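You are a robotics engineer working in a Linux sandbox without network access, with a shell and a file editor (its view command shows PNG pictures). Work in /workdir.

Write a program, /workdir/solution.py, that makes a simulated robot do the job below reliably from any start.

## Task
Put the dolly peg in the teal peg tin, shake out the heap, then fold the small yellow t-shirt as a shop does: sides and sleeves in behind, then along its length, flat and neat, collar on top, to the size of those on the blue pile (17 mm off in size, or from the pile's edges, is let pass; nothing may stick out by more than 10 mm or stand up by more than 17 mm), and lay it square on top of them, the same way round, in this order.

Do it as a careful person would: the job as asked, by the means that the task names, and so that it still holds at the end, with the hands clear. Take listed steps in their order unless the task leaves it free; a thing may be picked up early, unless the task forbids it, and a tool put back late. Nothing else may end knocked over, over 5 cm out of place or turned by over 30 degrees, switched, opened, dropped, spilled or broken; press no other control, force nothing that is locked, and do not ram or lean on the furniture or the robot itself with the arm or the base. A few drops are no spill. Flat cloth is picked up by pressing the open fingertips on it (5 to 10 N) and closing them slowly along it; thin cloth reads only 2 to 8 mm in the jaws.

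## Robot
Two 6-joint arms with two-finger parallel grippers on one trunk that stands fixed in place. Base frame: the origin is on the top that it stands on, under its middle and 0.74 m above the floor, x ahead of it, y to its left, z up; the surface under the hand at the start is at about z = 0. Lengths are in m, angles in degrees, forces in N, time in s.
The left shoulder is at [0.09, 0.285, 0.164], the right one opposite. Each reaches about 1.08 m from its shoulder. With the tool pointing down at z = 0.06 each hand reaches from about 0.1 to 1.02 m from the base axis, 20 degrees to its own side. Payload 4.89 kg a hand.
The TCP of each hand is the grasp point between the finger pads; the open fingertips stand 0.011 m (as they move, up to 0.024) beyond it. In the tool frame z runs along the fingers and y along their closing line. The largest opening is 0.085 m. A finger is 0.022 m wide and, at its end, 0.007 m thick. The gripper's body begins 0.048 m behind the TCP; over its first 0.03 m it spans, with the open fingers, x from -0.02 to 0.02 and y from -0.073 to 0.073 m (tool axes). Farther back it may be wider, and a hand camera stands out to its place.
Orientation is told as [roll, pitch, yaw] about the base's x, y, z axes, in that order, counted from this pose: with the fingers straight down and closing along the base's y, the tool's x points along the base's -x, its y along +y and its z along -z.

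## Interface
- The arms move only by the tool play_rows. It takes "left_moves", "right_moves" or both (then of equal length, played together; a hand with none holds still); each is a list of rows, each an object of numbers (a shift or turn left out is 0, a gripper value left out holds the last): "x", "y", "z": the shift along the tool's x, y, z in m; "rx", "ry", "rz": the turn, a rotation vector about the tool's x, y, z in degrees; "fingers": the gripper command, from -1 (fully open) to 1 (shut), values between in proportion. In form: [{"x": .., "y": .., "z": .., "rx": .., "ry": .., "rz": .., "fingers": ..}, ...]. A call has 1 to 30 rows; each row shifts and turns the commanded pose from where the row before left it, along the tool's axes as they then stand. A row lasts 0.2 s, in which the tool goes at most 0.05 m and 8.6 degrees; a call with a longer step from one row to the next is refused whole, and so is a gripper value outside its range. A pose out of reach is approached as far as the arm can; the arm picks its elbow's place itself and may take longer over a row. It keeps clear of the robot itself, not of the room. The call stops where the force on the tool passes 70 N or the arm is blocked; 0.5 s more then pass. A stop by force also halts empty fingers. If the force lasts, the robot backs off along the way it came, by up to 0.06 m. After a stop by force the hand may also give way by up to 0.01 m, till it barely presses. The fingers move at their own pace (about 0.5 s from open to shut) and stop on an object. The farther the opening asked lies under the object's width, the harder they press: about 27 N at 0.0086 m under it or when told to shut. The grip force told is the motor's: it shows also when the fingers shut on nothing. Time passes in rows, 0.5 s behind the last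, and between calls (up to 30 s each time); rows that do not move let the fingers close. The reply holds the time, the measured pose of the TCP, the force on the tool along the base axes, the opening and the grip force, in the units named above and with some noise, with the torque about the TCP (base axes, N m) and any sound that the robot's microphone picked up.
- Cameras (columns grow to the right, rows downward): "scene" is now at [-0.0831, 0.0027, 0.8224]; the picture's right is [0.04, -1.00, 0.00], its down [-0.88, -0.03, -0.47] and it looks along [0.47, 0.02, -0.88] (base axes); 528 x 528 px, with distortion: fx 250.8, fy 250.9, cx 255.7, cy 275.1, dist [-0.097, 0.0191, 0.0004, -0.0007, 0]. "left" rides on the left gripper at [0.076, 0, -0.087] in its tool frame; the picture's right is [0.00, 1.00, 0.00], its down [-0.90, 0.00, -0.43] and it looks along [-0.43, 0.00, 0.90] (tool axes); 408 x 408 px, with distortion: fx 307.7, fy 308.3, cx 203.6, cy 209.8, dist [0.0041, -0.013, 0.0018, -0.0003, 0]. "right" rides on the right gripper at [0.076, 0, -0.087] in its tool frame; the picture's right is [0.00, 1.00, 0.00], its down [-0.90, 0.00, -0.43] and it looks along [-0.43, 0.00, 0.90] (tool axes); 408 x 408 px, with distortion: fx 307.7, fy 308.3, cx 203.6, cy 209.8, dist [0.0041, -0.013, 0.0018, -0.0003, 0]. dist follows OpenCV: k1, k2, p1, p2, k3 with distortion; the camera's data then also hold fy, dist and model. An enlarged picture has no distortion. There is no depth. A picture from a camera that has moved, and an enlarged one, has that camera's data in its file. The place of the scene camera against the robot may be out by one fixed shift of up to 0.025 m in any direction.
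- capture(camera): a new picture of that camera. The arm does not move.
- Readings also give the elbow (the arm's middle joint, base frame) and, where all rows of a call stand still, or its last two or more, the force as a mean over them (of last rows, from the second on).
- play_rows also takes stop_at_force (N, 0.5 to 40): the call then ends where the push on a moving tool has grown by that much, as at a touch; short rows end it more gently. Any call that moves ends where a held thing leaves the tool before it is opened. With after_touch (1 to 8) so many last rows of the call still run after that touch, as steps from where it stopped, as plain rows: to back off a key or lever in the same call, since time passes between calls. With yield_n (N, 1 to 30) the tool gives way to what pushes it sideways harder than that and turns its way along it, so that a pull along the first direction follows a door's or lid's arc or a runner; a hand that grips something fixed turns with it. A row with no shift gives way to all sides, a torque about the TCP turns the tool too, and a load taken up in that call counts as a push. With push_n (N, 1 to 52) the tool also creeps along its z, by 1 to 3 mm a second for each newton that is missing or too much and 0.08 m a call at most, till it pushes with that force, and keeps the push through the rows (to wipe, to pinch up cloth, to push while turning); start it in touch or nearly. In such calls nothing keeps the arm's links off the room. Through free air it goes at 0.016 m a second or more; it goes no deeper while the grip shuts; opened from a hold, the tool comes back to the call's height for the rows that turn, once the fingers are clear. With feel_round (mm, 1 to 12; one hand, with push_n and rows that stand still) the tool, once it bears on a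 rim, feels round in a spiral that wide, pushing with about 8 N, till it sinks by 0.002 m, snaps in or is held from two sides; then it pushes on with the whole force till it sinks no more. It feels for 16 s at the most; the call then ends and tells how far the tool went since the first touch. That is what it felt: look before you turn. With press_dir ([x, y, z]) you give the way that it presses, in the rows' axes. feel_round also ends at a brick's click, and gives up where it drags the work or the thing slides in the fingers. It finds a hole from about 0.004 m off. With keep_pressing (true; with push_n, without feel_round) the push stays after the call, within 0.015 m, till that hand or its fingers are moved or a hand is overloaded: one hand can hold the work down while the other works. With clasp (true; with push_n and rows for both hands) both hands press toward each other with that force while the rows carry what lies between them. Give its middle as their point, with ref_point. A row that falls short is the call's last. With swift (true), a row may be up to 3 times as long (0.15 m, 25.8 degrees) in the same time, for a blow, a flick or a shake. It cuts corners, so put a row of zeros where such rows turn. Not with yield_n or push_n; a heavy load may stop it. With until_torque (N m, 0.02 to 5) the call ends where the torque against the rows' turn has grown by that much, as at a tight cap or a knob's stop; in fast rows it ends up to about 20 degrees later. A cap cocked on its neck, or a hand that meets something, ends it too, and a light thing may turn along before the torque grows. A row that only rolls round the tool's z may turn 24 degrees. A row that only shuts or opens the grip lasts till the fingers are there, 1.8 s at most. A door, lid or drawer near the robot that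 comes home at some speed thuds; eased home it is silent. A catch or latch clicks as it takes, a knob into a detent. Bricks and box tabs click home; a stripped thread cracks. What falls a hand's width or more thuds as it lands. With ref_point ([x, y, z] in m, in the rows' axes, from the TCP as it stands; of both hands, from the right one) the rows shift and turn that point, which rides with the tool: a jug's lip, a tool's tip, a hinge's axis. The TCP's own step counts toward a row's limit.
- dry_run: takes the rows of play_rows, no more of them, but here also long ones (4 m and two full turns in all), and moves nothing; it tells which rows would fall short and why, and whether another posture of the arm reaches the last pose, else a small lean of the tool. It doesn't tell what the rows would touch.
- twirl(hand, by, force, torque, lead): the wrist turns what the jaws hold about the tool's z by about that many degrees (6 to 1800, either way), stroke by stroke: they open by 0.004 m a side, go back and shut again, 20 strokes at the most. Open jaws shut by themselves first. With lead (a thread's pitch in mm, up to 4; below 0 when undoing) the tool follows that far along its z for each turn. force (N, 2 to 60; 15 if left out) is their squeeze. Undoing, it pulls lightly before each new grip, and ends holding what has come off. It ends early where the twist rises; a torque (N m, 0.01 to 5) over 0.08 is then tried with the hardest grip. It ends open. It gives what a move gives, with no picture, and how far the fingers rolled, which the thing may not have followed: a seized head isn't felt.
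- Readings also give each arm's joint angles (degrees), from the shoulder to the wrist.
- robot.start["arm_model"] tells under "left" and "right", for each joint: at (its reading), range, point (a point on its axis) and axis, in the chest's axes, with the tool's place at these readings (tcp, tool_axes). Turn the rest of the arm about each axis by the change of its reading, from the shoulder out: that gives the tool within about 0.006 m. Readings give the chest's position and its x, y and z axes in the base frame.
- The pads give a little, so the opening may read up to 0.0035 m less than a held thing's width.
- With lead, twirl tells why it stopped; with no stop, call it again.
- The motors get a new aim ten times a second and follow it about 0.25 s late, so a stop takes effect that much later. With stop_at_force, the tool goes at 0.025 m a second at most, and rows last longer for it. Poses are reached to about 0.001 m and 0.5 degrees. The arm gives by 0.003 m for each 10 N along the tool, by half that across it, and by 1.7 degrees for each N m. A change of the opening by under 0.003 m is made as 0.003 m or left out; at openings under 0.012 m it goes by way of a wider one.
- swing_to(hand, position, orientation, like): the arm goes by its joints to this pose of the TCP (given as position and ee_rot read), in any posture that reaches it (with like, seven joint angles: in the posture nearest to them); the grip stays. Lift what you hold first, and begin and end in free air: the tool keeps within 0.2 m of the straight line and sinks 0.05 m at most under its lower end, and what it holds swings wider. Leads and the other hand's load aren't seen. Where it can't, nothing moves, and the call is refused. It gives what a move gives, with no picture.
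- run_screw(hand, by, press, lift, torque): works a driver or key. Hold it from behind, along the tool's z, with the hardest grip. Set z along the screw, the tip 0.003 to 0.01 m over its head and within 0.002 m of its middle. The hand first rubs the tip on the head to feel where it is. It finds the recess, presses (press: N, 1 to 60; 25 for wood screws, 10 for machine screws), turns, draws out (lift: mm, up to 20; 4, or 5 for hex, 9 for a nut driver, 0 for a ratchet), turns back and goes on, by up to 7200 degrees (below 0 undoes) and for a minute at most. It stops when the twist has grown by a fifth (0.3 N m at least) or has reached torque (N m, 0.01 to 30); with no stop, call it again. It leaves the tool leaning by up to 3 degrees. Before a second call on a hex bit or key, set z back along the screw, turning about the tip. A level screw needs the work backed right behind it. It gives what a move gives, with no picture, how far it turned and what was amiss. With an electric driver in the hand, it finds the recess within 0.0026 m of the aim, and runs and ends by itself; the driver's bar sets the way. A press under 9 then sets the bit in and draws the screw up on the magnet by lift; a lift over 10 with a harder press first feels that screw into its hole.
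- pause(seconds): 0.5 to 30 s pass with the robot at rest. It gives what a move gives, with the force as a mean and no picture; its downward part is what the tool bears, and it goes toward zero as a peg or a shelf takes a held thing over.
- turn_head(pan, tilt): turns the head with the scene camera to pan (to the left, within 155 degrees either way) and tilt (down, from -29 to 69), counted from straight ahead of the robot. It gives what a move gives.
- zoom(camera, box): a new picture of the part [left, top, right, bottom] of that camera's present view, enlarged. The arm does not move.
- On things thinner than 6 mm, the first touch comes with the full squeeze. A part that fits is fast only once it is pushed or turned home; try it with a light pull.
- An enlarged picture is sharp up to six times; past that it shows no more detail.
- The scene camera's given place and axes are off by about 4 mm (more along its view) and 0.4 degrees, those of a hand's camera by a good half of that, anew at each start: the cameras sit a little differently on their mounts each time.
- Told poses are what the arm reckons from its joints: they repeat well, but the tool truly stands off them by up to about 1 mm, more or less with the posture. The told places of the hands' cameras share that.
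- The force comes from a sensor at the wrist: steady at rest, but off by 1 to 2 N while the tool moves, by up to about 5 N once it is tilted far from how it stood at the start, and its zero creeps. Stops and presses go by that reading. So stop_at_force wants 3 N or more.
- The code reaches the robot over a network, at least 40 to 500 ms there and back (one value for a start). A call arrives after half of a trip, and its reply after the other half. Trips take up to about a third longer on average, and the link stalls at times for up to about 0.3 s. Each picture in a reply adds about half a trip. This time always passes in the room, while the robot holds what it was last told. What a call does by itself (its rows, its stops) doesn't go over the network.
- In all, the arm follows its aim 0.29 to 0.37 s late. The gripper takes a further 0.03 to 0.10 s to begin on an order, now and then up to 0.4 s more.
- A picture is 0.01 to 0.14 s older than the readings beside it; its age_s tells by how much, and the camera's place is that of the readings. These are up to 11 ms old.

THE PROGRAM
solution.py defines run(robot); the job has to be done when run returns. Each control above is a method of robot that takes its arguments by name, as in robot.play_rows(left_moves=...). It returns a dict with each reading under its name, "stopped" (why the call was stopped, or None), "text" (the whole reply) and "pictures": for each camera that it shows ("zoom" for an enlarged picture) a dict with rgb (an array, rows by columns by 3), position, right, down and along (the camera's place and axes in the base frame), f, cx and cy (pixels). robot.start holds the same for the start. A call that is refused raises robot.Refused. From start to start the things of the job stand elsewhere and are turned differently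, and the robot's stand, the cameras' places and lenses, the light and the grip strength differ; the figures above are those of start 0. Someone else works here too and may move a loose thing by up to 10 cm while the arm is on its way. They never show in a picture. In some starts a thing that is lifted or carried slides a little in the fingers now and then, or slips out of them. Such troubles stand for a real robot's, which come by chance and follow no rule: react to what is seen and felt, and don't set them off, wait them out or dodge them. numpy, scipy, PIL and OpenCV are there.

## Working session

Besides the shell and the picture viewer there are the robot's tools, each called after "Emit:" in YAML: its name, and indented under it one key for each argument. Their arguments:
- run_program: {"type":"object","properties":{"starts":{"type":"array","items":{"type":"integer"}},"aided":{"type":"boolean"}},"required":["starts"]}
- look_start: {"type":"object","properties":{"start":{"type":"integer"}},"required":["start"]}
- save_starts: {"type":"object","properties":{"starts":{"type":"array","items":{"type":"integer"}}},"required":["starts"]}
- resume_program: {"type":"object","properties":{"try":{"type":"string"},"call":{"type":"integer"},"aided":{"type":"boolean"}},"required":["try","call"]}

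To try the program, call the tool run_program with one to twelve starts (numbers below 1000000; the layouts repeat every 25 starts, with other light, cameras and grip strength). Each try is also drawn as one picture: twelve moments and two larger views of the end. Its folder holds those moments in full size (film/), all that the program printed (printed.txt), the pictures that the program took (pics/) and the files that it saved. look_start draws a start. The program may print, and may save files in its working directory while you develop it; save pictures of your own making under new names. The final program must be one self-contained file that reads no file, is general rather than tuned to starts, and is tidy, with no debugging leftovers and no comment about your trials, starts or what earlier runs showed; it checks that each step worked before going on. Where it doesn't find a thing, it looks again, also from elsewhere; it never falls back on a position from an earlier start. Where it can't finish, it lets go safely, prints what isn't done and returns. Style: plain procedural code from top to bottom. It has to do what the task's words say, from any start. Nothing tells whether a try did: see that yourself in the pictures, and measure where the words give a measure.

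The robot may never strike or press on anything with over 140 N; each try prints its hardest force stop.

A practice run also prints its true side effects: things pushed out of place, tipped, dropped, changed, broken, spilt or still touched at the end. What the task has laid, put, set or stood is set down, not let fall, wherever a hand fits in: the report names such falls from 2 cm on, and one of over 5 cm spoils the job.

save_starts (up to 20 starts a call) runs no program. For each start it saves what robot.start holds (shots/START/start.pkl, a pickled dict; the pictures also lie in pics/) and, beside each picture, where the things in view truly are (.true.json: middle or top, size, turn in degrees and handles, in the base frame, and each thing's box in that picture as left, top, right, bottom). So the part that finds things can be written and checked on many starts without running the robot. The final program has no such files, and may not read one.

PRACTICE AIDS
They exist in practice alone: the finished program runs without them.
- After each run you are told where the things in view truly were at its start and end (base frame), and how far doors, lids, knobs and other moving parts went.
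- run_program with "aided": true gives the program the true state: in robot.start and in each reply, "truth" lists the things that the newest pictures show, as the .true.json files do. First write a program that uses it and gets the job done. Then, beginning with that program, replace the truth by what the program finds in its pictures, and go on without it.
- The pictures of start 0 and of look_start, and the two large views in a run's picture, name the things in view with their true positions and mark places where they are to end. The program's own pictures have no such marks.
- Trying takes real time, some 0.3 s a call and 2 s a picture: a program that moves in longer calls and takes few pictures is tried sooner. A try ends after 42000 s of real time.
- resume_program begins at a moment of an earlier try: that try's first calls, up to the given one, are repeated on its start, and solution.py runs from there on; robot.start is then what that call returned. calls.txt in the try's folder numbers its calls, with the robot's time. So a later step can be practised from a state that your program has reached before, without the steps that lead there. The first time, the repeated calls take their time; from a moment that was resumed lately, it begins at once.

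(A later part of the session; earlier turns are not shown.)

```bash
cd /workdir && cat p2_sight.py p3_shirt.py dev.py
```

```text
# ---------------------------------------------------------------- seeing

CELL = 0.0015
MAP_ORIGIN = np.array([-0.12, -0.75])
MAP_SHAPE = (680, 950)


def project(pic, points):
    d = np.asarray(points, np.float32) - np.asarray(pic['position'], np.float32)
    depth = np.maximum(d @ np.asarray(pic['along'], np.float32), 1e-3)
    x, y = d @ np.asarray(pic['right'], np.float32) / depth, d @ np.asarray(pic['down'], np.float32) / depth
    if pic.get('dist') is not None:
        k1, k2, p1, p2, k3 = map(float, pic['dist'])
        r2 = np.minimum(x * x + y * y, 2.5)
        s = 1 + r2 * (k1 + r2 * (k2 + r2 * k3))
        x, y = x * s + 2 * p1 * x * y + p2 * (r2 + 2 * x * x), y * s + p1 * (r2 + 2 * y * y) + 2 * p2 * x * y
    return np.stack([pic['cx'] + pic['f'] * x, pic['cy'] + pic.get('fy', pic['f']) * y], -1).astype(np.float32)


def to_cell(xy):
    return (np.asarray(xy, float) - MAP_ORIGIN) / CELL


def to_xy(cell):
    return MAP_ORIGIN + CELL * np.asarray(cell, float)


def value_at(image, xy):
    cells = np.clip(np.round(to_cell(xy)).astype(int), 0, np.array(MAP_SHAPE) - 1)
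    return image[cells[..., 0], cells[..., 1]]


def top_view(pic, z=0.003):
    """The picture redrawn as a map of the plane at that height."""
    xy = to_xy(np.stack(np.mgrid[0:MAP_SHAPE[0]:5, 0:MAP_SHAPE[1]:5] + 2.0, -1))
    uv = project(pic, np.concatenate([xy, np.full_like(xy[..., :1], z)], -1))
    uv = cv2.resize(uv, MAP_SHAPE[::-1], interpolation=cv2.INTER_LINEAR)
    return cv2.remap(np.ascontiguousarray(pic['rgb']), uv[..., 0], uv[..., 1], cv2.INTER_LINEAR)


def table_white(view):
    px = view[::4, ::4].reshape(-1, 3).astype(np.float32)
    px = px[px.min(1) > 0.72 * px.max(1)]
    px = px[px.sum(1) > 0.6 * np.percentile(px.sum(1), 95)]
    return np.median(px, 0)


def ratios(view, white=None):
    """Blue to green, green to red and brightness, all 1 on the bare table."""
    white = table_white(view) if white is None else white
    c = (cv2.GaussianBlur(view.astype(np.float32), (0, 0), 0.7) + 3) / (white + 3)
    return c[..., 2] / c[..., 1], c[..., 1] / c[..., 0], c[..., 1]


def largest(mask):
    labels, count = ndimage.label(mask)
    return labels == 1 + np.argmax(np.bincount(labels.ravel())[1:]) if count else mask


def grown(mask, cells):
    return cv2.dilate(mask.astype(np.uint8), cv2.getStructuringElement(cv2.MORPH_ELLIPSE, (2 * cells + 1,) * 2)) > 0


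def area(mask):
    return mask.sum() * CELL ** 2


def shirt_mask(view, white=None):
    bg, gr, light = ratios(view, white)
    core = (bg < 0.58) & (gr > 0.66) & (gr < 1.05) & (light > 0.3)
    core[int(to_cell((0.8, 0))[0]):] = False
    core = largest(ndimage.binary_opening(core, iterations=2))
    return ndimage.binary_fill_holes(ndimage.binary_propagation(core, mask=core | (bg < 0.68) & grown(core, 3)))


def outline(mask):
    contours, _ = cv2.findContours(mask.astype(np.uint8), cv2.RETR_EXTERNAL, cv2.CHAIN_APPROX_NONE)
    return to_xy(max(contours, key=cv2.contourArea)[:, 0, ::-1])


def rim(points, step=0.003):
    """Evenly spaced points of a closed line, with their outward normals."""
    closed = np.vstack([points, points[:1]])
    run = np.r_[0, np.cumsum(np.linalg.norm(np.diff(closed, axis=0), axis=1))]
    p = np.stack([np.interp(np.arange(0, run[-1], step), run, closed[:, k]) for k in (0, 1)], 1)
    if np.sum(p[:, 0] * np.roll(p[:, 1], -1) - p[:, 1] * np.roll(p[:, 0], -1)) < 0:
        p = p[::-1]
    t = np.roll(p, -2, 0) - np.roll(p, 2, 0)
    t /= np.maximum(np.linalg.norm(t, axis=1, keepdims=True), 1e-9)
    return p, np.stack([t[:, 1], -t[:, 0]], 1)


def joined(half, other):
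    """Closed line of one half and the mirror image of another."""
    return np.vstack([half, np.array(other)[::-1] * [-1, 1]])


def settle_pose(shape, edge, pose):
    """Draws the shape's outline onto the seen one; gives the pose and how well each of its points lies."""
    (q, m), (p, n) = shape, edge
    tree = spatial.cKDTree(np.c_[p, 0.02 * n])
    pose = np.array(pose, float)
    for reach in (0.015, 0.01, 0.007, 0.005, 0.005):
        x, normal = on_table(pose, q), m @ frame_of(pose)
        gap, j = tree.query(np.c_[x, 0.02 * normal])
        weight = np.exp(-0.25 * (gap / (reach + 0.003)) ** 2) * (gap < 3 * reach + 0.005)
        arm = x - x.mean(0)
        a = np.c_[normal, arm[:, 0] * normal[:, 1] - arm[:, 1] * normal[:, 0]] * weight[:, None]
        b = np.sum((p[j] - x) * normal, 1) * weight
        dx, dy, turn = np.linalg.solve(a.T @ a + np.diag([0.1, 0.1, 0.002]), a.T @ b)
        arm = pose[:2] - x.mean(0)
        pose += [dx - turn * arm[1], dy + turn * arm[0], np.degrees(turn)]
    gap, _ = tree.query(np.c_[on_table(pose, q), 0.02 * m @ frame_of(pose)])
    return pose, np.exp(-0.5 * (gap / 0.009) ** 2)


def find_pose(shape, edge, worth):
    """Best lie of the shape on the seen outline, which may show only a part of it."""
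    (q, m), (p, n) = shape, edge
    found = []
    for angle in range(0, 360, 6):
        frame = frame_of((0, 0, angle))
        i, j = np.nonzero((m[::2] @ frame) @ n[::2].T > 0.93)
        cells = np.round((p[::2][j] - (q[::2] @ frame)[i] - p.mean(0)) / 0.008).astype(int) + 100
        votes = np.bincount(np.clip(cells, 0, 199) @ [200, 1], worth[::2][i], 40000).reshape(200, 200)
        votes = cv2.GaussianBlur(votes.astype(np.float32), (0, 0), 1.0)
        best = np.unravel_index(np.argmax(votes), votes.shape)
        found.append((votes[best], np.r_[p.mean(0) + (np.array(best) - 100) * 0.008, angle]))
    fits = [settle_pose(shape, edge, pose) for _, pose in sorted(found, key=lambda f: -f[0])[:12]]
    return max(fits, key=lambda fit: fit[1] @ worth)


def inward_from(mask, tip, reach=0.035):
    points = to_xy(np.argwhere(mask))
    return unit(points[np.linalg.norm(points - tip, axis=1) < reach].mean(0) - tip)


def viewpoint(xy, height, slant=0.0, reverse=False):
    """Stance whose camera, at that height, sees the place clear of the fingers, slanting away from the robot."""
    s = stance((0, 0), 0, 180 * reverse, OPEN, (slant + (15.0 if reverse else -15.0), 0))
    s[:3] = [xy[0] - height * np.tan(np.radians(slant)), xy[1], height] - tool_axes(s) @ [0.076, 0, -0.087 - TIP]
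    return s


def trued(pic, camera):
    """The picture with its camera's axes put right."""
    names = ('right', 'down', 'along')
    axes = NOW['mount'].get(camera, np.eye(3)) @ np.array([pic[name] for name in names])
    return dict(pic, **dict(zip(names, axes)))


def picture(robot, camera):
    pic = trued(heard(robot.capture(camera=camera))['pictures'][camera], camera)
    tr()
    return pic


def close_up(robot, camera, pic, point, size):
    """Enlarged picture of a square of that size round the point."""
    middle = project(pic, point)
    half = min(0.5 * size * pic['f'] / np.linalg.norm(np.asarray(point) - pic['position']), len(pic['rgb']) / 2)
    middle = np.clip(middle, half, len(pic['rgb']) - half)
    box = [int(v) for v in np.r_[middle - half, middle + half]]
    return trued(heard(robot.zoom(camera=camera, box=box))['pictures']['zoom'], camera)


def true_camera(robot, pic, mask):
    """Sees the shirt from the same place with the camera upside down: half of the difference is the mount's error."""
    seen = to_xy(np.argwhere(mask)).mean(0)
    move(robot, {'left': [viewpoint(AIRY, 0.63, 18, True)]})
    middle = (seen + to_xy(np.argwhere(shirt_mask(top_view(picture(robot, 'left'))))).mean(0)) / 2
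    axes = np.array([pic[name] for name in ('right', 'down', 'along')])
    rays = [axes @ unit(np.r_[xy, 0] - pic['position']) for xy in (middle, seen)]
    say('MOUNT', (middle - seen).round(4))
    if np.linalg.norm(middle - seen) < 0.012:
        NOW['mount']['left'] = Rotation.from_rotvec(np.cross(*rays)).as_matrix()


def free_room(view, mask):
    """Distance from each place to the nearest thing or edge of the table."""
    bg, gr, light = ratios(view)
    bare = (np.abs(bg - 1) < 0.15) & (np.abs(gr - 1) < 0.1) & (light > 0.45)
    return CELL * ndimage.distance_transform_edt(ndimage.binary_closing(bare | grown(mask, 6), iterations=2))


def fitted(shape, mask):
    """Pose of the shape on the mask, how well each of its points lies and how well all of it does."""
    u, v = np.abs(shape[0]).T
    worth = np.where(v < 0.21, np.where((u < 0.075) & (v < 0.1), 2.0, 1.0), 0.45)
    pose, good = find_pose(shape, rim(outline(mask)), worth)
    return pose, good, good @ worth / worth.sum()


def parts(good, side):
    """How well the parts of the shirt's outline lie, with those of one side."""
    u, v = SHIRT[0].T * [[side], [1]]
    where = {'neck': (np.abs(u) < 0.07) & (v < 0.03), 'hem': (v > 0.425) & (u > 0), 'shoulder': (u > 0.07) & (u < 0.135) & (v < 0.06),
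             'sleeve': u > 0.16, 'flank': (u > 0.15) & (v > 0.2) & (v < 0.42)}
    return {name: float(good[points].mean()) for name, points in where.items()}


def front_shows(pic, pose):
    """Whether the seam of a deep neckline runs below the back of the collar."""
    uv = np.stack(np.mgrid[-90:90, 0:110], -1) / 1000
    px = project(pic, np.dstack([on_table(pose, uv), np.full(uv.shape[:2], 0.004)]))
    shade = np.log(cv2.remap(np.ascontiguousarray(pic['rgb']), px[..., 0], px[..., 1], cv2.INTER_LINEAR)[..., :2].sum(2) + 10.0)
    uu, mixed, vv = (ndimage.gaussian_filter(shade - shade.mean(), 1.3, order) for order in ((2, 0), (1, 1), (0, 2)))
    grain = np.median(np.abs(uu[40:140, 35:]) + np.abs(vv[40:140, 35:]))
    shift, half, depth, skew = (a.reshape(-1, 1) for a in np.mgrid[-8:9:2, 45:66:3, 30:90:1.5, -12:13:4])
    t = np.linspace(-0.85, 0.85, 60)
    drop = (1 - t ** 2) ** 0.7
    u, v = 90 + shift + half * t + skew * drop, 14 + depth * drop
    du, dv = np.gradient(u, axis=1), np.gradient(v, axis=1)
    i, j = np.round(u).astype(int), np.round(v).astype(int)
    dark = (uu[i, j] * dv ** 2 - 2 * mixed[i, j] * du * dv + vv[i, j] * du ** 2) / (du ** 2 + dv ** 2) / grain
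    seam = np.clip(dark, -1, 5).reshape(-1, 3, 20).mean(2).min(1).max()
    say('SEAM %.2f' % seam)
    return seam > 1.2


def side_to_take(pose, good, score, mask):
    """The side whose shoulder and hem's corner both lie free, or 0."""
    found = [(0, 0)]
    for side in (1, -1):
        fit, corner = parts(good, side), on_shirt(pose, hem_corner(pose, mask, side)) * [side, 1]
        if score > 0.39 and fit['neck'] > 0.55 and fit['shoulder'] > 0.6 and corner[0] > 0.04 and 0.355 < corner[1] < 0.46:
            found.append((fit['shoulder'] + fit['sleeve'], side))
    return max(found)[1]


def look_at(robot, xy, size, z=0.004):
    """Enlarged picture of a square of that size from nearly straight above, with its map and the shirt's mask."""
    height = min(size + 0.1, 0.62)
    travel(robot, {'left': viewpoint(xy, height, max(0, np.degrees(np.arctan((xy[0] - 0.25 - 0.3 * (0.95 - height)) / height))))})
    pic = picture(robot, 'left')
    zoom = close_up(robot, 'left', pic, np.r_[xy, z], size)
    view = top_view(zoom, z)
    return zoom, view, shirt_mask(view, table_white(top_view(pic)))


import time, traceback
LOG = open("log.txt", "w")
VAR = {}
def say(*a):
    print(*a, file=LOG, flush=True)
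def start_id(robot):
    T = {0: (0.5716, 0.3984), 1: (0.6022, 0.3664), 2: (0.5525, 0.3899), 3: (0.5689, 0.2973), 4: (0.5522, 0.4323), 5: (0.4442, 0.4156), 6: (0.453, 0.4144), 7: (0.4917, 0.3953), 8: (0.623, 0.4898), 9: (0.5048, 0.3463), 10: (0.4682, 0.3079), 11: (0.4797, 0.2914)}
    p = robot.start['left_position']
    return min(T, key=lambda k: abs(T[k][0] - p[0]) + abs(T[k][1] - p[1]))
def truth(word):
    return [t for t in NOW['reply'].get('truth', []) if word in t['name']]
def tr():
    NOW['truth'] = NOW['reply'].get('truth')
    for t in truth('yellow'):
        say('   TRUTH', {k: v for k, v in t.items() if k not in ('name', 'box')})
def trace(r, hands):
    say('  t=%.1f' % r['time_s'], *['%s %s %s w=%.4f F=%s' % (h[0], r[h + '_position'], [round(a) for a in r[h + '_ee_rot']], r[h + '_grip_width'], r[h + '_ft_force']) for h in hands], (r['stopped'] or '')[:200],
        *[l[:300] for l in r['text'].split('\n') if not l.startswith(('time_s', 'left_', 'right_', 'chest', 'head pan', 'left joints', 'right joints', 'stopped'))])
COUNT = [0]
def store(pic, zoom, kind):
    import pickle
    COUNT[0] += 1
    pickle.dump(dict(pic=pic, zoom=zoom, kind=kind, truth=NOW.get('truth')), open('d%02d_%s.pkl' % (COUNT[0], kind), 'wb'))
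def keep(name, img, marks=(), pose=None, good=None, shape=None):
    shape = SHIRT if shape is None else shape
    im = np.ascontiguousarray(img[..., ::-1])
    for p in marks:
        cv2.circle(im, tuple(int(v) for v in to_cell(p[:2])[::-1]), 4, (0, 0, 255), 1)
    COUNT[0] += 1
    say('KEEP', COUNT[0], name)
    if pose is not None:
        for p, g in list(zip(on_table(pose, shape[0]), np.ones(len(shape[0])) if good is None else good))[::3]:
            i, j = np.clip(np.round(to_cell(p)).astype(int), 0, 678); im[i, j] = (0, int(200 * g), int(255 * (1 - g)))
    cv2.imwrite('v%02d_%s.png' % (COUNT[0], name), im[::-1, ::-1])
def snap(robot, name):
    a, b = standing('left'), standing('right')
    p = (a[:3] + b[:3]) / 2 - [0, 0, 0.1 if a[2] > 0.2 else 0]
    z = close_up(robot, 'scene', robot.start['pictures']['scene'], p, 0.6 if name == 'hang' else 0.45)
    COUNT[0] += 1
    cv2.imwrite('s%02d_%s.png' % (COUNT[0], name), z['rgb'][..., ::-1])
```

```bash
cd /workdir && cat p4_cloth.py
```

```text
# ---------------------------------------------------------------- handling cloth

LENGTH = 0.428          # of the shirt, from the tips of the collar to the hem
HALF_BODY = 0.153
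HALF_SHIRT = [(0.012, 0.012), (0.033, 0.008), (0.052, 0.0), (0.064, 0.013), (0.133, 0.045), (0.19, 0.08),
              (0.243, 0.12), (0.19, 0.195), (HALF_BODY, 0.183), (HALF_BODY, LENGTH)]
FOLDED_WIDTH, FOLDED_LENGTH = 0.189, 0.229
HALF_STRIP = HALF_SHIRT[:4] + [(FOLDED_WIDTH / 2, 0.027), (FOLDED_WIDTH / 2, LENGTH)]
HALF_PACKET = HALF_STRIP[:5] + [(FOLDED_WIDTH / 2, FOLDED_LENGTH)]
SHIRT, STRIP, PACKET = (rim(joined(half, half)) for half in (HALF_SHIRT, HALF_STRIP, HALF_PACKET))
FOLDED_ONCE = {1: rim(joined(HALF_STRIP, HALF_SHIRT)), -1: rim(joined(HALF_SHIRT, HALF_STRIP))}
PILE_TOP = 0.042
AIRY = np.array([0.47, 0.0])


def holds(hand):
    return opening(hand) > 0.0012


def check_hold(*hands):
    if not all(holds(hand) for hand in hands):
        raise Trouble('the cloth is not in the fingers')


def pinch(robot, grips, others=None, thickness=0.003):
    """Presses the open fingertips on the cloth and closes them along it.

    A grip is a stance and a direction: the finger on that side stays on the stance's place and the other one
    comes to it, so that the cloth on that side is not pulled along. With no direction both fingers move."""
    goals, slides = dict(others or {}), {}
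    for hand, (s, still) in grips.items():
        line = tool_axes(s)[:, 1]
        slides[hand] = 0.5 * s[6] * np.round(line[:2] @ still)
        goals[hand] = s.copy()
        goals[hand][:3] += [0, 0, max(thickness, (s[6] + 0.007) * abs(line[2])) + 0.005] - slides[hand] * line
    travel(robot, goals)
    rows = {}
    for hand, (s, _) in grips.items():
        miss = tool_axes(s).T @ (goals[hand] - standing(hand))[:3] + [0, 0, 0.005]
        slide = {'y': float(slides[hand] / 4)}
        rows[hand] = [dict(zip('xyz', miss.tolist())), {'z': 0.0}, {'z': 0.0}, {'z': 0.0}, slide]
        rows[hand] += [dict(slide, fingers=fingers(s[6] * part)) for part in (0.75, 0.5, 0.25)] + [{'fingers': 1.0}]
    play(robot, rows, push_n=VAR['push'])
    for hand, (s, _) in grips.items():
        NOW['aim'][hand] = varied(s, width=0)
    check_hold(*grips)


def corner_grip(hand, mask, tip):
    inward = inward_from(mask, tip)
    spot = tip + 0.018 * inward
    return stance(spot, 0, easy_yaw(hand, spot, bearing(inward)), 0.04), np.zeros(2)


def survey(robot, others=None):
    """Picture of the work place from above, with its map and the shirt's mask."""
    travel(robot, {'left': viewpoint(AIRY, 0.63, 18), **(others or {})})
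    pic = picture(robot, 'left')
    view = top_view(pic)
    return pic, view, shirt_mask(view)


def shake(robot, stances):
    bobs = (-0.08, -0.08, 0.01, 0.01, -0.08, -0.08, 0, 0)
    move(robot, {hand: [varied(s, z=s[2] + bob) for bob in bobs] for hand, s in stances.items()}, step=0.14, swift=True)


def hoist(robot, spot):
    """Takes the top of the heap, shakes it and trails it out over the free part of the table."""
    for z in (0.072, 0.057, 0.042, 0.027):
        grip = stance(spot, z, 0, 0.04)
        travel(robot, {'left': grip}, 0.14)
        play(robot, {'left': [{'fingers': 1.0}]})
        NOW['aim']['left'][6] = 0
        if holds('left'):
            break
    check_hold('left')
    high, end = stance((0.5, 0.14), 0.47, 0, 0), stance((0.52, -0.3), 0.012, 0, 0)
    move(robot, {'left': [stance(spot + [0.03, 0], 0.26, 0, 0), high]})
    shake(robot, {'left': high})
    move(robot, {'left': [end, varied(end, width=0.05)]})


def spread_by_corners(robot, mask, corner):
    """Hangs the shirt from a corner, takes the end that hangs lowest as well and lays it out between both hands."""
    pinch(robot, {'right': corner_grip('right', mask, corner)})
    start = standing('right')
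    held = stance((0.51, -0.5), 0.05, 90, 0)
    move(robot, {'right': [varied(start, z=0.22, xy=(start[:2] + [0.5, 0.03]) / 2), stance((0.5, 0.03), 0.53, 90, 0, (10, 10)), held]})
    check_hold('right')
    _, view, mask = survey(robot, {'right': held})
    edge = outline(mask)
    grip = corner_grip('left', mask, edge[np.argmax(np.linalg.norm(edge - held[:2], axis=1))])
    keep('trail', view, [grip[0]])
    pinch(robot, {'left': grip}, {'right': held})

    def pair(x, z, span, width=0.0):
        return {hand: stance((x, -0.04 + SIDE[hand] * span / 2), z, -90 * SIDE[hand], width) for hand in HANDS}

    span = np.linalg.norm(standing('left')[:2] - held[:2]) - 0.02
    move(robot, {hand: [s] for hand, s in pair(0.66, 0.3, span).items()})
    move(robot, {hand: [s] for hand, s in pair(0.66, 0.3, 0.56).items()}, step=0.005, stop_at_force=3)
    check_hold(*HANDS)
    span = standing('left')[1] - standing('right')[1] - 0.012
    move(robot, {hand: [pair(0.69, 0.28, span)[hand], pair(0.41, 0.012, span)[hand], pair(0.41, 0.012, span, 0.05)[hand]] for hand in HANDS})


def bar(middle, z, line, lean=(0.0, 0.0), splay=0.0):
    """The taut line between the hands: its middle, height, direction to the left hand, and how the hands lean."""
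    return np.array([middle[0], middle[1], z, line, lean[0], lean[1], splay], float)


def end_of(b, hand, span):
    outward = SIDE[hand] * heading(b[3])
    lean = b[4:6] - b[6] * outward
    return stance(b[:2] + span / 2 * outward, b[2] + 0.011 * np.sin(np.radians(abs(lean @ outward))), b[3], 0, lean)


def ways_along(route, span, turns=None):
    return turned({hand: [end_of(b, hand, span) for b in route] for hand in HANDS}, turns or dict.fromkeys(HANDS, 0))


def turned(ways, turns):
    return {hand: [varied(s, yaw=s[3] + turns[hand]) for s in way] for hand, way in ways.items()}


def easy_turns(ways):
    """Turns of the hands against the line that point their cameras apart, if the wrists allow it."""
    turns = {'left': 180, 'right': 0}
    for hand, way in turned(ways, turns).items():
        rolls = np.unwrap([wrist_roll(hand, s) for s in way], period=360)
        turns[hand] += 180 * (np.abs(rolls).max() > 160)
    return turns


def all_in_reach(robot, ways):
    return in_reach(robot, {hand: over(hand, way[0]) + way[1:] for hand, way in ways.items()})


def line_between(spots):
    gap = spots['left'] - spots['right']
    return (spots['left'] + spots['right']) / 2, (bearing(gap) + 90) % 360 - 90, np.linalg.norm(gap)


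def left_first(a, b):
    """Whether the first of two spots is the one for the left hand."""
    outward = sum(unit((a + b) / 2 - [0.06, 0.42 * side]) for side in (1, -1))
    return wrapped(bearing(a - b) - bearing(outward)) > 0


def shared_out(pair, to_left):
    return dict(zip(HANDS, pair if to_left else pair[::-1]))


def places(room, points, angles, ample=0.045):
    """For each direction of the collar the pose in which the points have most room, the best first."""
    middles = np.stack(np.mgrid[0.36:0.62:0.01, -0.14:0.18:0.01], -1).reshape(-1, 2)
    found = []
    for rank, angle in enumerate(angles):
        necks = middles + LENGTH / 2 * heading(angle)
        clear = value_at(room, necks[:, None] + points[::6] @ frame_of((0, 0, angle))).min(1)
        scores = np.minimum(clear, ample) - 0.05 * np.linalg.norm(middles - AIRY, axis=1) - 0.002 * rank
        found.append((scores.max(), np.r_[necks[np.argmax(scores)], angle]))
    return [pose for _, pose in sorted(found, key=lambda f: -f[0])]


def stroked(way, onward):
    """The way, and then: the fingers open, stroke the cloth that they held out flat, and rise."""
    last = varied(way[-1], width=0.03)
    away = varied(last, last[:2] + 0.036 * onward, last[2] + 0.001, lean=last[4:6] - onward * (onward @ last[4:6]))
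    return way + [last, last, away, varied(away, z=away[2] + 0.05)]


def put_down(robot, ways, step):
    """Follows stroked ways, and makes sure that the cloth was held until the fingers opened."""
    move(robot, {hand: way[:-4] for hand, way in ways.items()}, step=step)
    check_hold(*HANDS)
    snap(robot, 'down')
    move(robot, {hand: way[-4:] for hand, way in ways.items()}, step=0.025)


def trail_out(robot, spots, layings, taut):
    """Pinches the shirt at two spots, lifts it by the line between them and trails it out on the table.

    A laying is the shirt's pose to be, the line's direction, its middle at the end and the way that it goes."""
    middle, line, span = line_between(spots)
    for target, last_line, end, onward, depth in layings:
        rise = [bar(middle, z, line) for z in (0.0, 0.06)] + [bar((middle + AIRY) / 2, 0.65 * depth, line)]
        rise += [bar(AIRY, depth + 0.01, angle) for angle in np.linspace(line, last_line, 2 + int(abs(line - last_line) // 35))[1:]]
        path = ((depth + 0.012, depth), (0.015, 0.028), (0, 0.028), (0, 0.012))
        laying = [bar(end - back * onward, z, last_line, -25 * onward) for back, z in path]
        turns = easy_turns(ways_along(rise + laying, span))
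        ways = ways_along(rise[:1] + rise[2:] + laying[:1] + laying[-1:], span, turns)
        if all_in_reach(robot, {hand: stroked(way, onward)[:-1] for hand, way in ways.items()}):
            break
    else:
        raise Trouble('the hands cannot reach all the way with the shirt')
    pinch(robot, {hand: (varied(way[0], width=VAR['w']), np.zeros(2)) for hand, way in ways.items()})
    move(robot, ways_along(rise[1:], span, turns))
    check_hold(*HANDS)
    if taut:
        span += 0.004
    else:
        move(robot, ways_along(rise[-1:], 0.4, turns), step=0.005, stop_at_force=3)
        span = np.linalg.norm((standing('left') - standing('right'))[:2]) - 0.008
    snap(robot, 'hang')
    put_down(robot, {hand: stroked(way, onward) for hand, way in ways_along(laying, span, turns).items()}, 0.045)
    return target


def hem_corner(pose, mask, side):
    edge = outline(mask)
    return edge[np.argmax(on_shirt(pose, edge) @ [side, 1])]


def lay_open(robot, pose, mask, side, flip, room):
    """Lifts the shirt by the shoulder and the hem's corner of one side and trails it out, turned over if asked."""
    edge = outline(mask)
    top = edge[np.argmin(np.linalg.norm(edge - on_table(pose, (side * 0.133, 0.045)), axis=1))]
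    tip = hem_corner(pose, mask, side)
    pair = top + 0.018 * frame_of(pose)[1], tip + 0.018 * inward_from(mask, tip)
    to_left = left_first(*pair)
    held = -side if flip else side
    layings = []
    lines = np.array([90, 100, 80, 110, 70, 120, 60, 130, 50])
    for target in places(room, SHIRT[0][held * SHIRT[0][:, 0] < 0.18], lines - 180 * (not to_left)):
        layings.append((target, target[2] % 180, on_table(target, (held * 0.128, 0.235)), held * frame_of(target)[0], 0.385))
    return trail_out(robot, shared_out(pair, to_left), layings, False), held


def fold_first_side(robot, pose, mask, side, room):
    """Lifts the open shirt, front up, along one fold, so that this side drops behind, and trails it out front down."""
    half = FOLDED_WIDTH / 2 - 0.001
    corner = on_shirt(pose, hem_corner(pose, mask, side))
    pair = on_table(pose, (side * half, 0.046)), on_table(pose, corner - [side * (HALF_BODY - half + 0.003), 0.015])
    to_left = left_first(*pair)
    layings = []
    angles = (135, 145, 125, 115, 105) if to_left else (-125, -135, -115)
    for target in places(room, FOLDED_ONCE[-side][0], angles, 0.025):
        layings.append((target, target[2] % 180, on_table(target, (-side * (half - 0.014), 0.229)), -side * frame_of(target)[0], 0.335))
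    return trail_out(robot, shared_out(pair, to_left), layings, True), -side


def fold_over(robot, edges, goals, inward, width, gap, thickness, landing):
    """Takes two places on the cloth's edge from outside and carries them over to their goals.

    The outer fingers begin a gap beyond the edge; the thickness is the cloth's there, the landing its height at the goals."""
    to_left = left_first(*edges)
    line = bearing(inward) + 90 * np.sign(wrapped(bearing(edges[0] - edges[1]) - bearing(inward))) * (1 if to_left else -1)
    tilt = np.degrees(thickness / width) + VAR['tilt']
    for splay in (0, 10, 18, 26) if np.linalg.norm(edges[0] - edges[1]) > 0.2 else (10, 18, 26, 32):
        ways = {}
        for hand, (edge, goal) in shared_out(list(zip(edges, goals)), to_left).items():
            start, end = edge + (width - gap) * inward, goal - (width - gap) * inward
            radius = np.linalg.norm(end - start) / 2
            arc = ((0, 0, tilt), (0.05, 0.25 * radius + 0.008, tilt), (0.5, 0.85 * radius + landing / 2, 0),
                   (0.9, 0.25 * radius + landing + 0.006, -25), (1, landing + 0.008, -25))
            ways[hand] = stroked([end_of(bar(start + part * (end - start), z, line, lean * inward, splay), hand, 0) for part, z, lean in arc], inward)
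        ways = turned(ways, easy_turns(ways))
        if all_in_reach(robot, ways):
            break
    else:
        raise Trouble('the hands cannot reach all the way through the fold')
    pinch(robot, {hand: (varied(way[0], width=width), inward) for hand, way in ways.items()}, thickness=thickness)
    move(robot, {hand: way[1:3] for hand, way in ways.items()}, step=0.03)
    snap(robot, 'top')
    put_down(robot, {hand: way[3:] for hand, way in ways.items()}, 0.03)


def edges_of(pose, mask, levels, axis=1):
    """Least and greatest u of the cloth at each level of v; with axis 0 the other way round."""
    uv = on_shirt(pose, outline(mask))
    found = [uv[np.abs(uv[:, axis] - level) < 0.004, 1 - axis] for level in levels]
    return np.array([(f.min(), f.max()) if len(f) else (np.nan, np.nan) for f in found])


def fold_second_side(robot, pose, mask, side):
    """Folds the open side over by its sleeve and its hem's corner, to the pile's width from the first fold."""
    levels = np.arange(0.05, 0.41, 0.02)
    first = np.polyfit(levels, edges_of(pose, mask, levels)[:, int(side < 0)], 1)
    uv = on_shirt(pose, outline(mask))
    corner = on_shirt(pose, hem_corner(pose, mask, side))
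    hem = corner[1] - 0.016
    spots = np.array([uv[np.argmax(side * uv[:, 0])], (edges_of(pose, mask, [hem])[0, int(side > 0)], hem)])
    creases = np.polyval(first, spots[:, 1]) + side * (FOLDED_WIDTH - np.array([0.004, 0.01]))
    goals = np.c_[2 * creases - spots[:, 0] + side * 0.004, spots[:, 1]]
    say('spots', spots.round(3).tolist(), 'goals', goals.round(3).tolist())
    fold_over(robot, on_table(pose, spots), on_table(pose, goals), -side * frame_of(pose)[0], 0.026, VAR['gap2'], 0.003, 0.006)


def fold_hem_up(robot, pose, mask):
    """Folds the strip along its length: the hem goes to just below the shoulders."""
    sides = edges_of(pose, mask, [LENGTH - 0.03])[0]
    across = sides + [0.02, -0.02]
    middle = edges_of(pose, mask, [0.05, 0.07, 0.09]).mean()
    spots = np.c_[across, edges_of(pose, mask, across, 0)[:, 1]]
    goals = np.c_[across - across.mean() + middle, [VAR['hem_v']] * 2]
    say('spots', spots.round(3).tolist(), 'goals', goals.round(3).tolist())
    fold_over(robot, on_table(pose, spots), on_table(pose, goals), -frame_of(pose)[1], VAR['w3'], VAR['gap3'], 0.005, 0.01)


def lay_on_pile(robot, pose, mask, pile):
    """Lifts the folded shirt by its shoulders and its hem together and trails it onto the pile, which turns its front up."""
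    width, thickness = VAR['w4'], 0.009
    across = edges_of(pose, mask, [0.05, 0.07]).mean(0) + [0.018, -0.018]
    level = edges_of(pose, mask, across, 0)[:, 0].mean() - VAR['gap4'] + width
    length = edges_of(pose, mask, across * 0.7, 0)[:, 1].mean()
    span, down, onward = np.ptp(across), frame_of(pose)[1], -frame_of(pile)[1]
    line, last_line = pose[2] % 360 - 90, pile[2] + 90
    hang, shift = length - level, (FOLDED_LENGTH - length) / 2
    high = PILE_TOP + hang + 0.035
    tilt = np.degrees(thickness / width) + VAR['tilt']
    say('across', across.round(3), 'level %.3f length %.3f' % (level, length))
    for splay, inward in [(splay, inward) for splay in (10, 18, 28) for inward in (0, 12, 22, 32)]:
        route = [bar(on_table(pose, (across.mean(), v)), z, line, lean * down, splay)
                 for v, z, lean in ((level, 0, tilt), (level + 0.01, 0.04, tilt), (length - 0.02, hang + 0.015, 0))]
        route += [bar(AIRY - [0, 0.04], high, (line + last_line) / 2, (0, 0), splay),
                  bar(on_table(pile, (0, -0.03)), high, last_line, -15 * onward + [0, -inward / 2], 10)]
        near = length + shift - VAR['touch']
        route += [bar(on_table(pile, (0, v)), PILE_TOP + z, last_line, -20 * onward + [0, -inward], 6)
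                  for v, z in ((near, hang + 0.025),) * 3 + ((near, hang - 0.005),)]
        route += [bar(on_table(pile, (0, level + shift + back)), PILE_TOP + z, last_line, -VAR['pitch'] * onward, 6)
                  for back, z in ((0.015, 0.036), (-0.002, 0.02))]
        ways = {hand: stroked(way, onward) for hand, way in ways_along(route, span).items()}
        ways = turned(ways, easy_turns(ways))
        if all_in_reach(robot, {hand: way[:1] + way[2:6] + way[8:11] for hand, way in ways.items()}):
            break
    else:
        raise Trouble('the hands cannot reach all the way to the pile')
    say('splay', splay, inward)
    pinch(robot, {hand: (varied(way[0], width=width), down) for hand, way in ways.items()}, thickness=thickness)
    move(robot, {hand: way[1:5] for hand, way in ways.items()}, step=0.04)
    check_hold(*HANDS)
    snap(robot, 'carry')
    move(robot, {hand: way[5:9] for hand, way in ways.items()}, step=0.03)
    snap(robot, 'touch')
    put_down(robot, {hand: way[9:] for hand, way in ways.items()}, 0.03)
```

```bash
cd /workdir && cat e.py look.py vm.py mk.sh
```

```text
def kept(pic, name):
    COUNT[0] += 1
    cv2.imwrite('z%02d_%s.png' % (COUNT[0], name), pic['rgb'][..., ::-1])
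    store(pic, None, name)

def let_go(robot):
    move(robot, {h: [varied(standing(h), z=min(standing(h)[2], 0.15)), varied(standing(h), z=min(standing(h)[2], 0.15), width=0.06)] for h in HANDS})

def report(pose, mask, name):
    e = edges_of(pose, mask, np.arange(0.04, 0.42, 0.04))
    uv = on_shirt(pose, outline(mask))
    say('PROFILE', name, np.round(pose, 3).tolist(), 'lo', np.round(e[:, 0] * 1000), 'hi', np.round(e[:, 1] * 1000), 'v', np.round(uv[:, 1].min() * 1000), np.round(uv[:, 1].max() * 1000))

def seen(robot, shape, pose, size, name, z=0.004):
    zoom, view, mask = look_at(robot, on_table(pose, (shape[0].max(0) + shape[0].min(0)) / 2), size, z)
    edge = rim(outline(mask))
    middle = (shape[0].max(0) + shape[0].min(0)) / 2
    found, good, score = fitted(shape, mask)
    if abs(wrapped(found[2] - pose[2])) > 30:
        found, good = settle_pose(shape, edge, pose)
    say('SEEN', name, 'score %.2f' % score, 'off', np.round(on_shirt(pose, found[:2]), 3), round(wrapped(found[2] - pose[2]), 1))
    keep(name, view, pose=found, good=good, shape=shape); kept(zoom, name); report(found, mask, name)
    return found, mask

def true_pile():
    t = max(truth('blue'), key=lambda t: t['centre'][2])
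    return np.r_[np.array(t['centre'][:2]) + FOLDED_LENGTH / 2 * heading(t['yaw'] + 90), t['yaw'] + 90]

def open_up(robot):
    opens, spreads = 0, 0
    while True:
        away = [standing(h)[:2] for h in HANDS]
        pic, view, mask = survey(robot)
        if 'left' not in NOW['mount'] and opens + spreads == 0:
            true_camera(robot, pic, mask)
        room = free_room(view, mask)
        pose, good, score = fitted(SHIRT, mask)
        side = side_to_take(pose, good, score, mask)
        p = parts(good, side or 1)
        say('FIT', np.round(pose, 3).tolist(), 'score %.2f area %.4f' % (score, area(mask)), side, {n: round(g, 2) for n, g in p.items()})
        keep('fit', view, pose=pose, good=good)
        zoom = close_up(robot, 'left', pic, np.r_[on_table(pose, (0, 0.04)), 0], 0.2) if side else None
        store(pic, zoom, 'fit')
        up = side and front_shows(zoom, pose)
        try:
            if up and area(mask) > 0.115 and min(p.values()) > (0.68, 0.68, 0.55, 0.4, 0.3)[opens]:
                pose, mask = seen(robot, SHIRT, pose, 0.56, 'open')
                say('== first', side)
                return fold_first_side(robot, pose, mask, side, room)
            elif side:
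                if opens >= 4:
                    raise SystemExit
                opens += 1
                say('== open', side)
                say('target', lay_open(robot, pose, mask, side, not up, room))
            else:
                if spreads >= 4:
                    raise SystemExit
                spreads += 1
                hull = cv2.convexHull(outline(mask).astype(np.float32))[:, 0].astype(float)
                corner = hull[np.argmax(np.min([np.linalg.norm(hull - p, axis=1) for p in away], 0))]
                say('== spread', corner)
                spread_by_corners(robot, mask, corner)
        except Trouble as e:
            say('TROUBLE', e)
            let_go(robot)

def job(robot, k):
    hoist(robot, np.array(truth('yellow')[0]['centre'][:2]))
    pose, held = open_up(robot)
    pose, mask = seen(robot, FOLDED_ONCE[held], pose, 0.54, 'once')
    say('== second')
    fold_second_side(robot, pose, mask, -held)
    pose, mask = seen(robot, STRIP, pose, 0.5, 'strip', 0.005)
    say('== hem')
    fold_hem_up(robot, pose, mask)
    pose, mask = seen(robot, PACKET, pose, 0.34, 'packet', 0.007)
    zoom, view, _ = look_at(robot, (0.24, -0.21), 0.4, PILE_TOP)
    kept(zoom, 'pile')
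    pile = true_pile()
    say('== pile', pile)
    lay_on_pile(robot, pose, mask, pile)
    zoom, view, mask = look_at(robot, on_table(pile, (0, 0.115)), 0.34, 0.052)
    keep('end', view, pose=pile, shape=PACKET); kept(zoom, 'end'); report(pile, mask, 'end')

def run(robot):
    heard(robot.start)
    k = start_id(robot); say('id', k, time.time())
    VAR.update(push=(7, 10)[(k // 2) % 2], w=(0.03, 0.036)[k % 2], gap2=(-0.003, 0.004)[(k // 3) % 2], tilt=(0, 6)[k // 6], hem_v=0.028, touch=0.008, pitch=(40, 25)[k % 2])
    VAR['w3'], VAR['gap3'] = ((0.032, 0.005), (0.04, -0.004))[(k + k // 6) % 2]
    VAR['w4'], VAR['gap4'] = ((0.046, 0.006), (0.04, -0.004), (0.058, 0.006))[k % 3]
    say(VAR)
    try:
        job(robot, k)
    except (Trouble, robot.Refused, SystemExit) as e:
        say('FAILED', e); print('FAILED', str(e)[:100])
    except Exception:
        say(traceback.format_exc()); print('CRASH')
    say(time.time())


def run(robot):
    heard(robot.start)
    for name, hand, s in (('near', 'right', viewpoint((0.06, -0.16), 0.4, -10)), ('near2', 'right', viewpoint((0.08, -0.16), 0.45, -22)),
                          ('pile', 'right', viewpoint((0.22, -0.21), 0.42)), ('pile2', 'right', viewpoint((0.22, -0.21), 0.42, 0, True)),
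                          ('heap', 'left', viewpoint((0.2, 0.2), 0.45)), ('right', 'right', viewpoint((0.45, -0.4), 0.55, 5))):
        try:
            travel(robot, {hand: s})
        except Trouble as e:
            say('TROUBLE', name, e)
        pic = picture(robot, hand)
        store(pic, None, name)
        cv2.imwrite('z%02d_%s.png' % (COUNT[0], name), pic['rgb'][..., ::-1])
import sys,glob,cv2,numpy as np
# vm.py run regex scale [starts]   one row per start of the kept pictures whose name matches
import re
run,pat,sc=sys.argv[1],sys.argv[2],float(sys.argv[3])
num=lambda d:int(d.split('start')[-1].split('_')[0])
ds=sorted(glob.glob(f'runs/{run}_*'),key=num)
if len(sys.argv)>4: ds=[d for d in ds if str(num(d)) in sys.argv[4:]]
rows=[]
for d in ds:
    ims=[]
    for f in sorted(glob.glob(f'{d}/[vsz][0-9]*.png'),key=lambda f:int(re.findall(r'\d+',f.split('/')[-1])[0])):
        if not re.search(pat,f.split('/')[-1]): continue
        im=cv2.imread(f)
        if im.shape[:2]==(680,950): im=im[95:495,255:715] if 'end' not in f and 'pile' not in f else im[330:580,470:720]
        s=sc*400/im.shape[0]
        im=cv2.resize(im,None,fx=s,fy=s,interpolation=cv2.INTER_AREA if s<1 else cv2.INTER_CUBIC)[:int(sc*400)]
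        cv2.putText(im,str(num(d))+' '+f.split('/')[-1][1:-4],(3,12),0,0.45,(0,0,255),1); ims.append(im)
    if ims: rows.append(ims)
lines=[[]]
for ims in rows:
    if lines[-1] and sum(i.shape[1] for i in lines[-1]+ims)>1990: lines.append([])
    for im in ims:
        if sum(i.shape[1] for i in lines[-1])+im.shape[1]>1990: lines.append([])
        lines[-1].append(im)
lines=[np.hstack(l) for l in lines if l]; W=max(l.shape[1] for l in lines)
out=np.vstack([np.pad(l,((0,0),(0,W-l.shape[1]),(0,0))) for l in lines]); cv2.imwrite('tmp/a.png',out); print(out.shape)
#!/bin/bash
cat p1_motion.py p2_sight.py p4_cloth.py p3_shirt.py dev.py "${@:-e.py}" > solution.py; python3 -m py_compile solution.py; date
```

```bash
cd /workdir && grep -h TROUBLE runs/022_*/log.txt; python3 vm.py 022 'near|pile|heap|right' 0.8 0 2 4 5
```

```text
(1280, 1920, 3)
```

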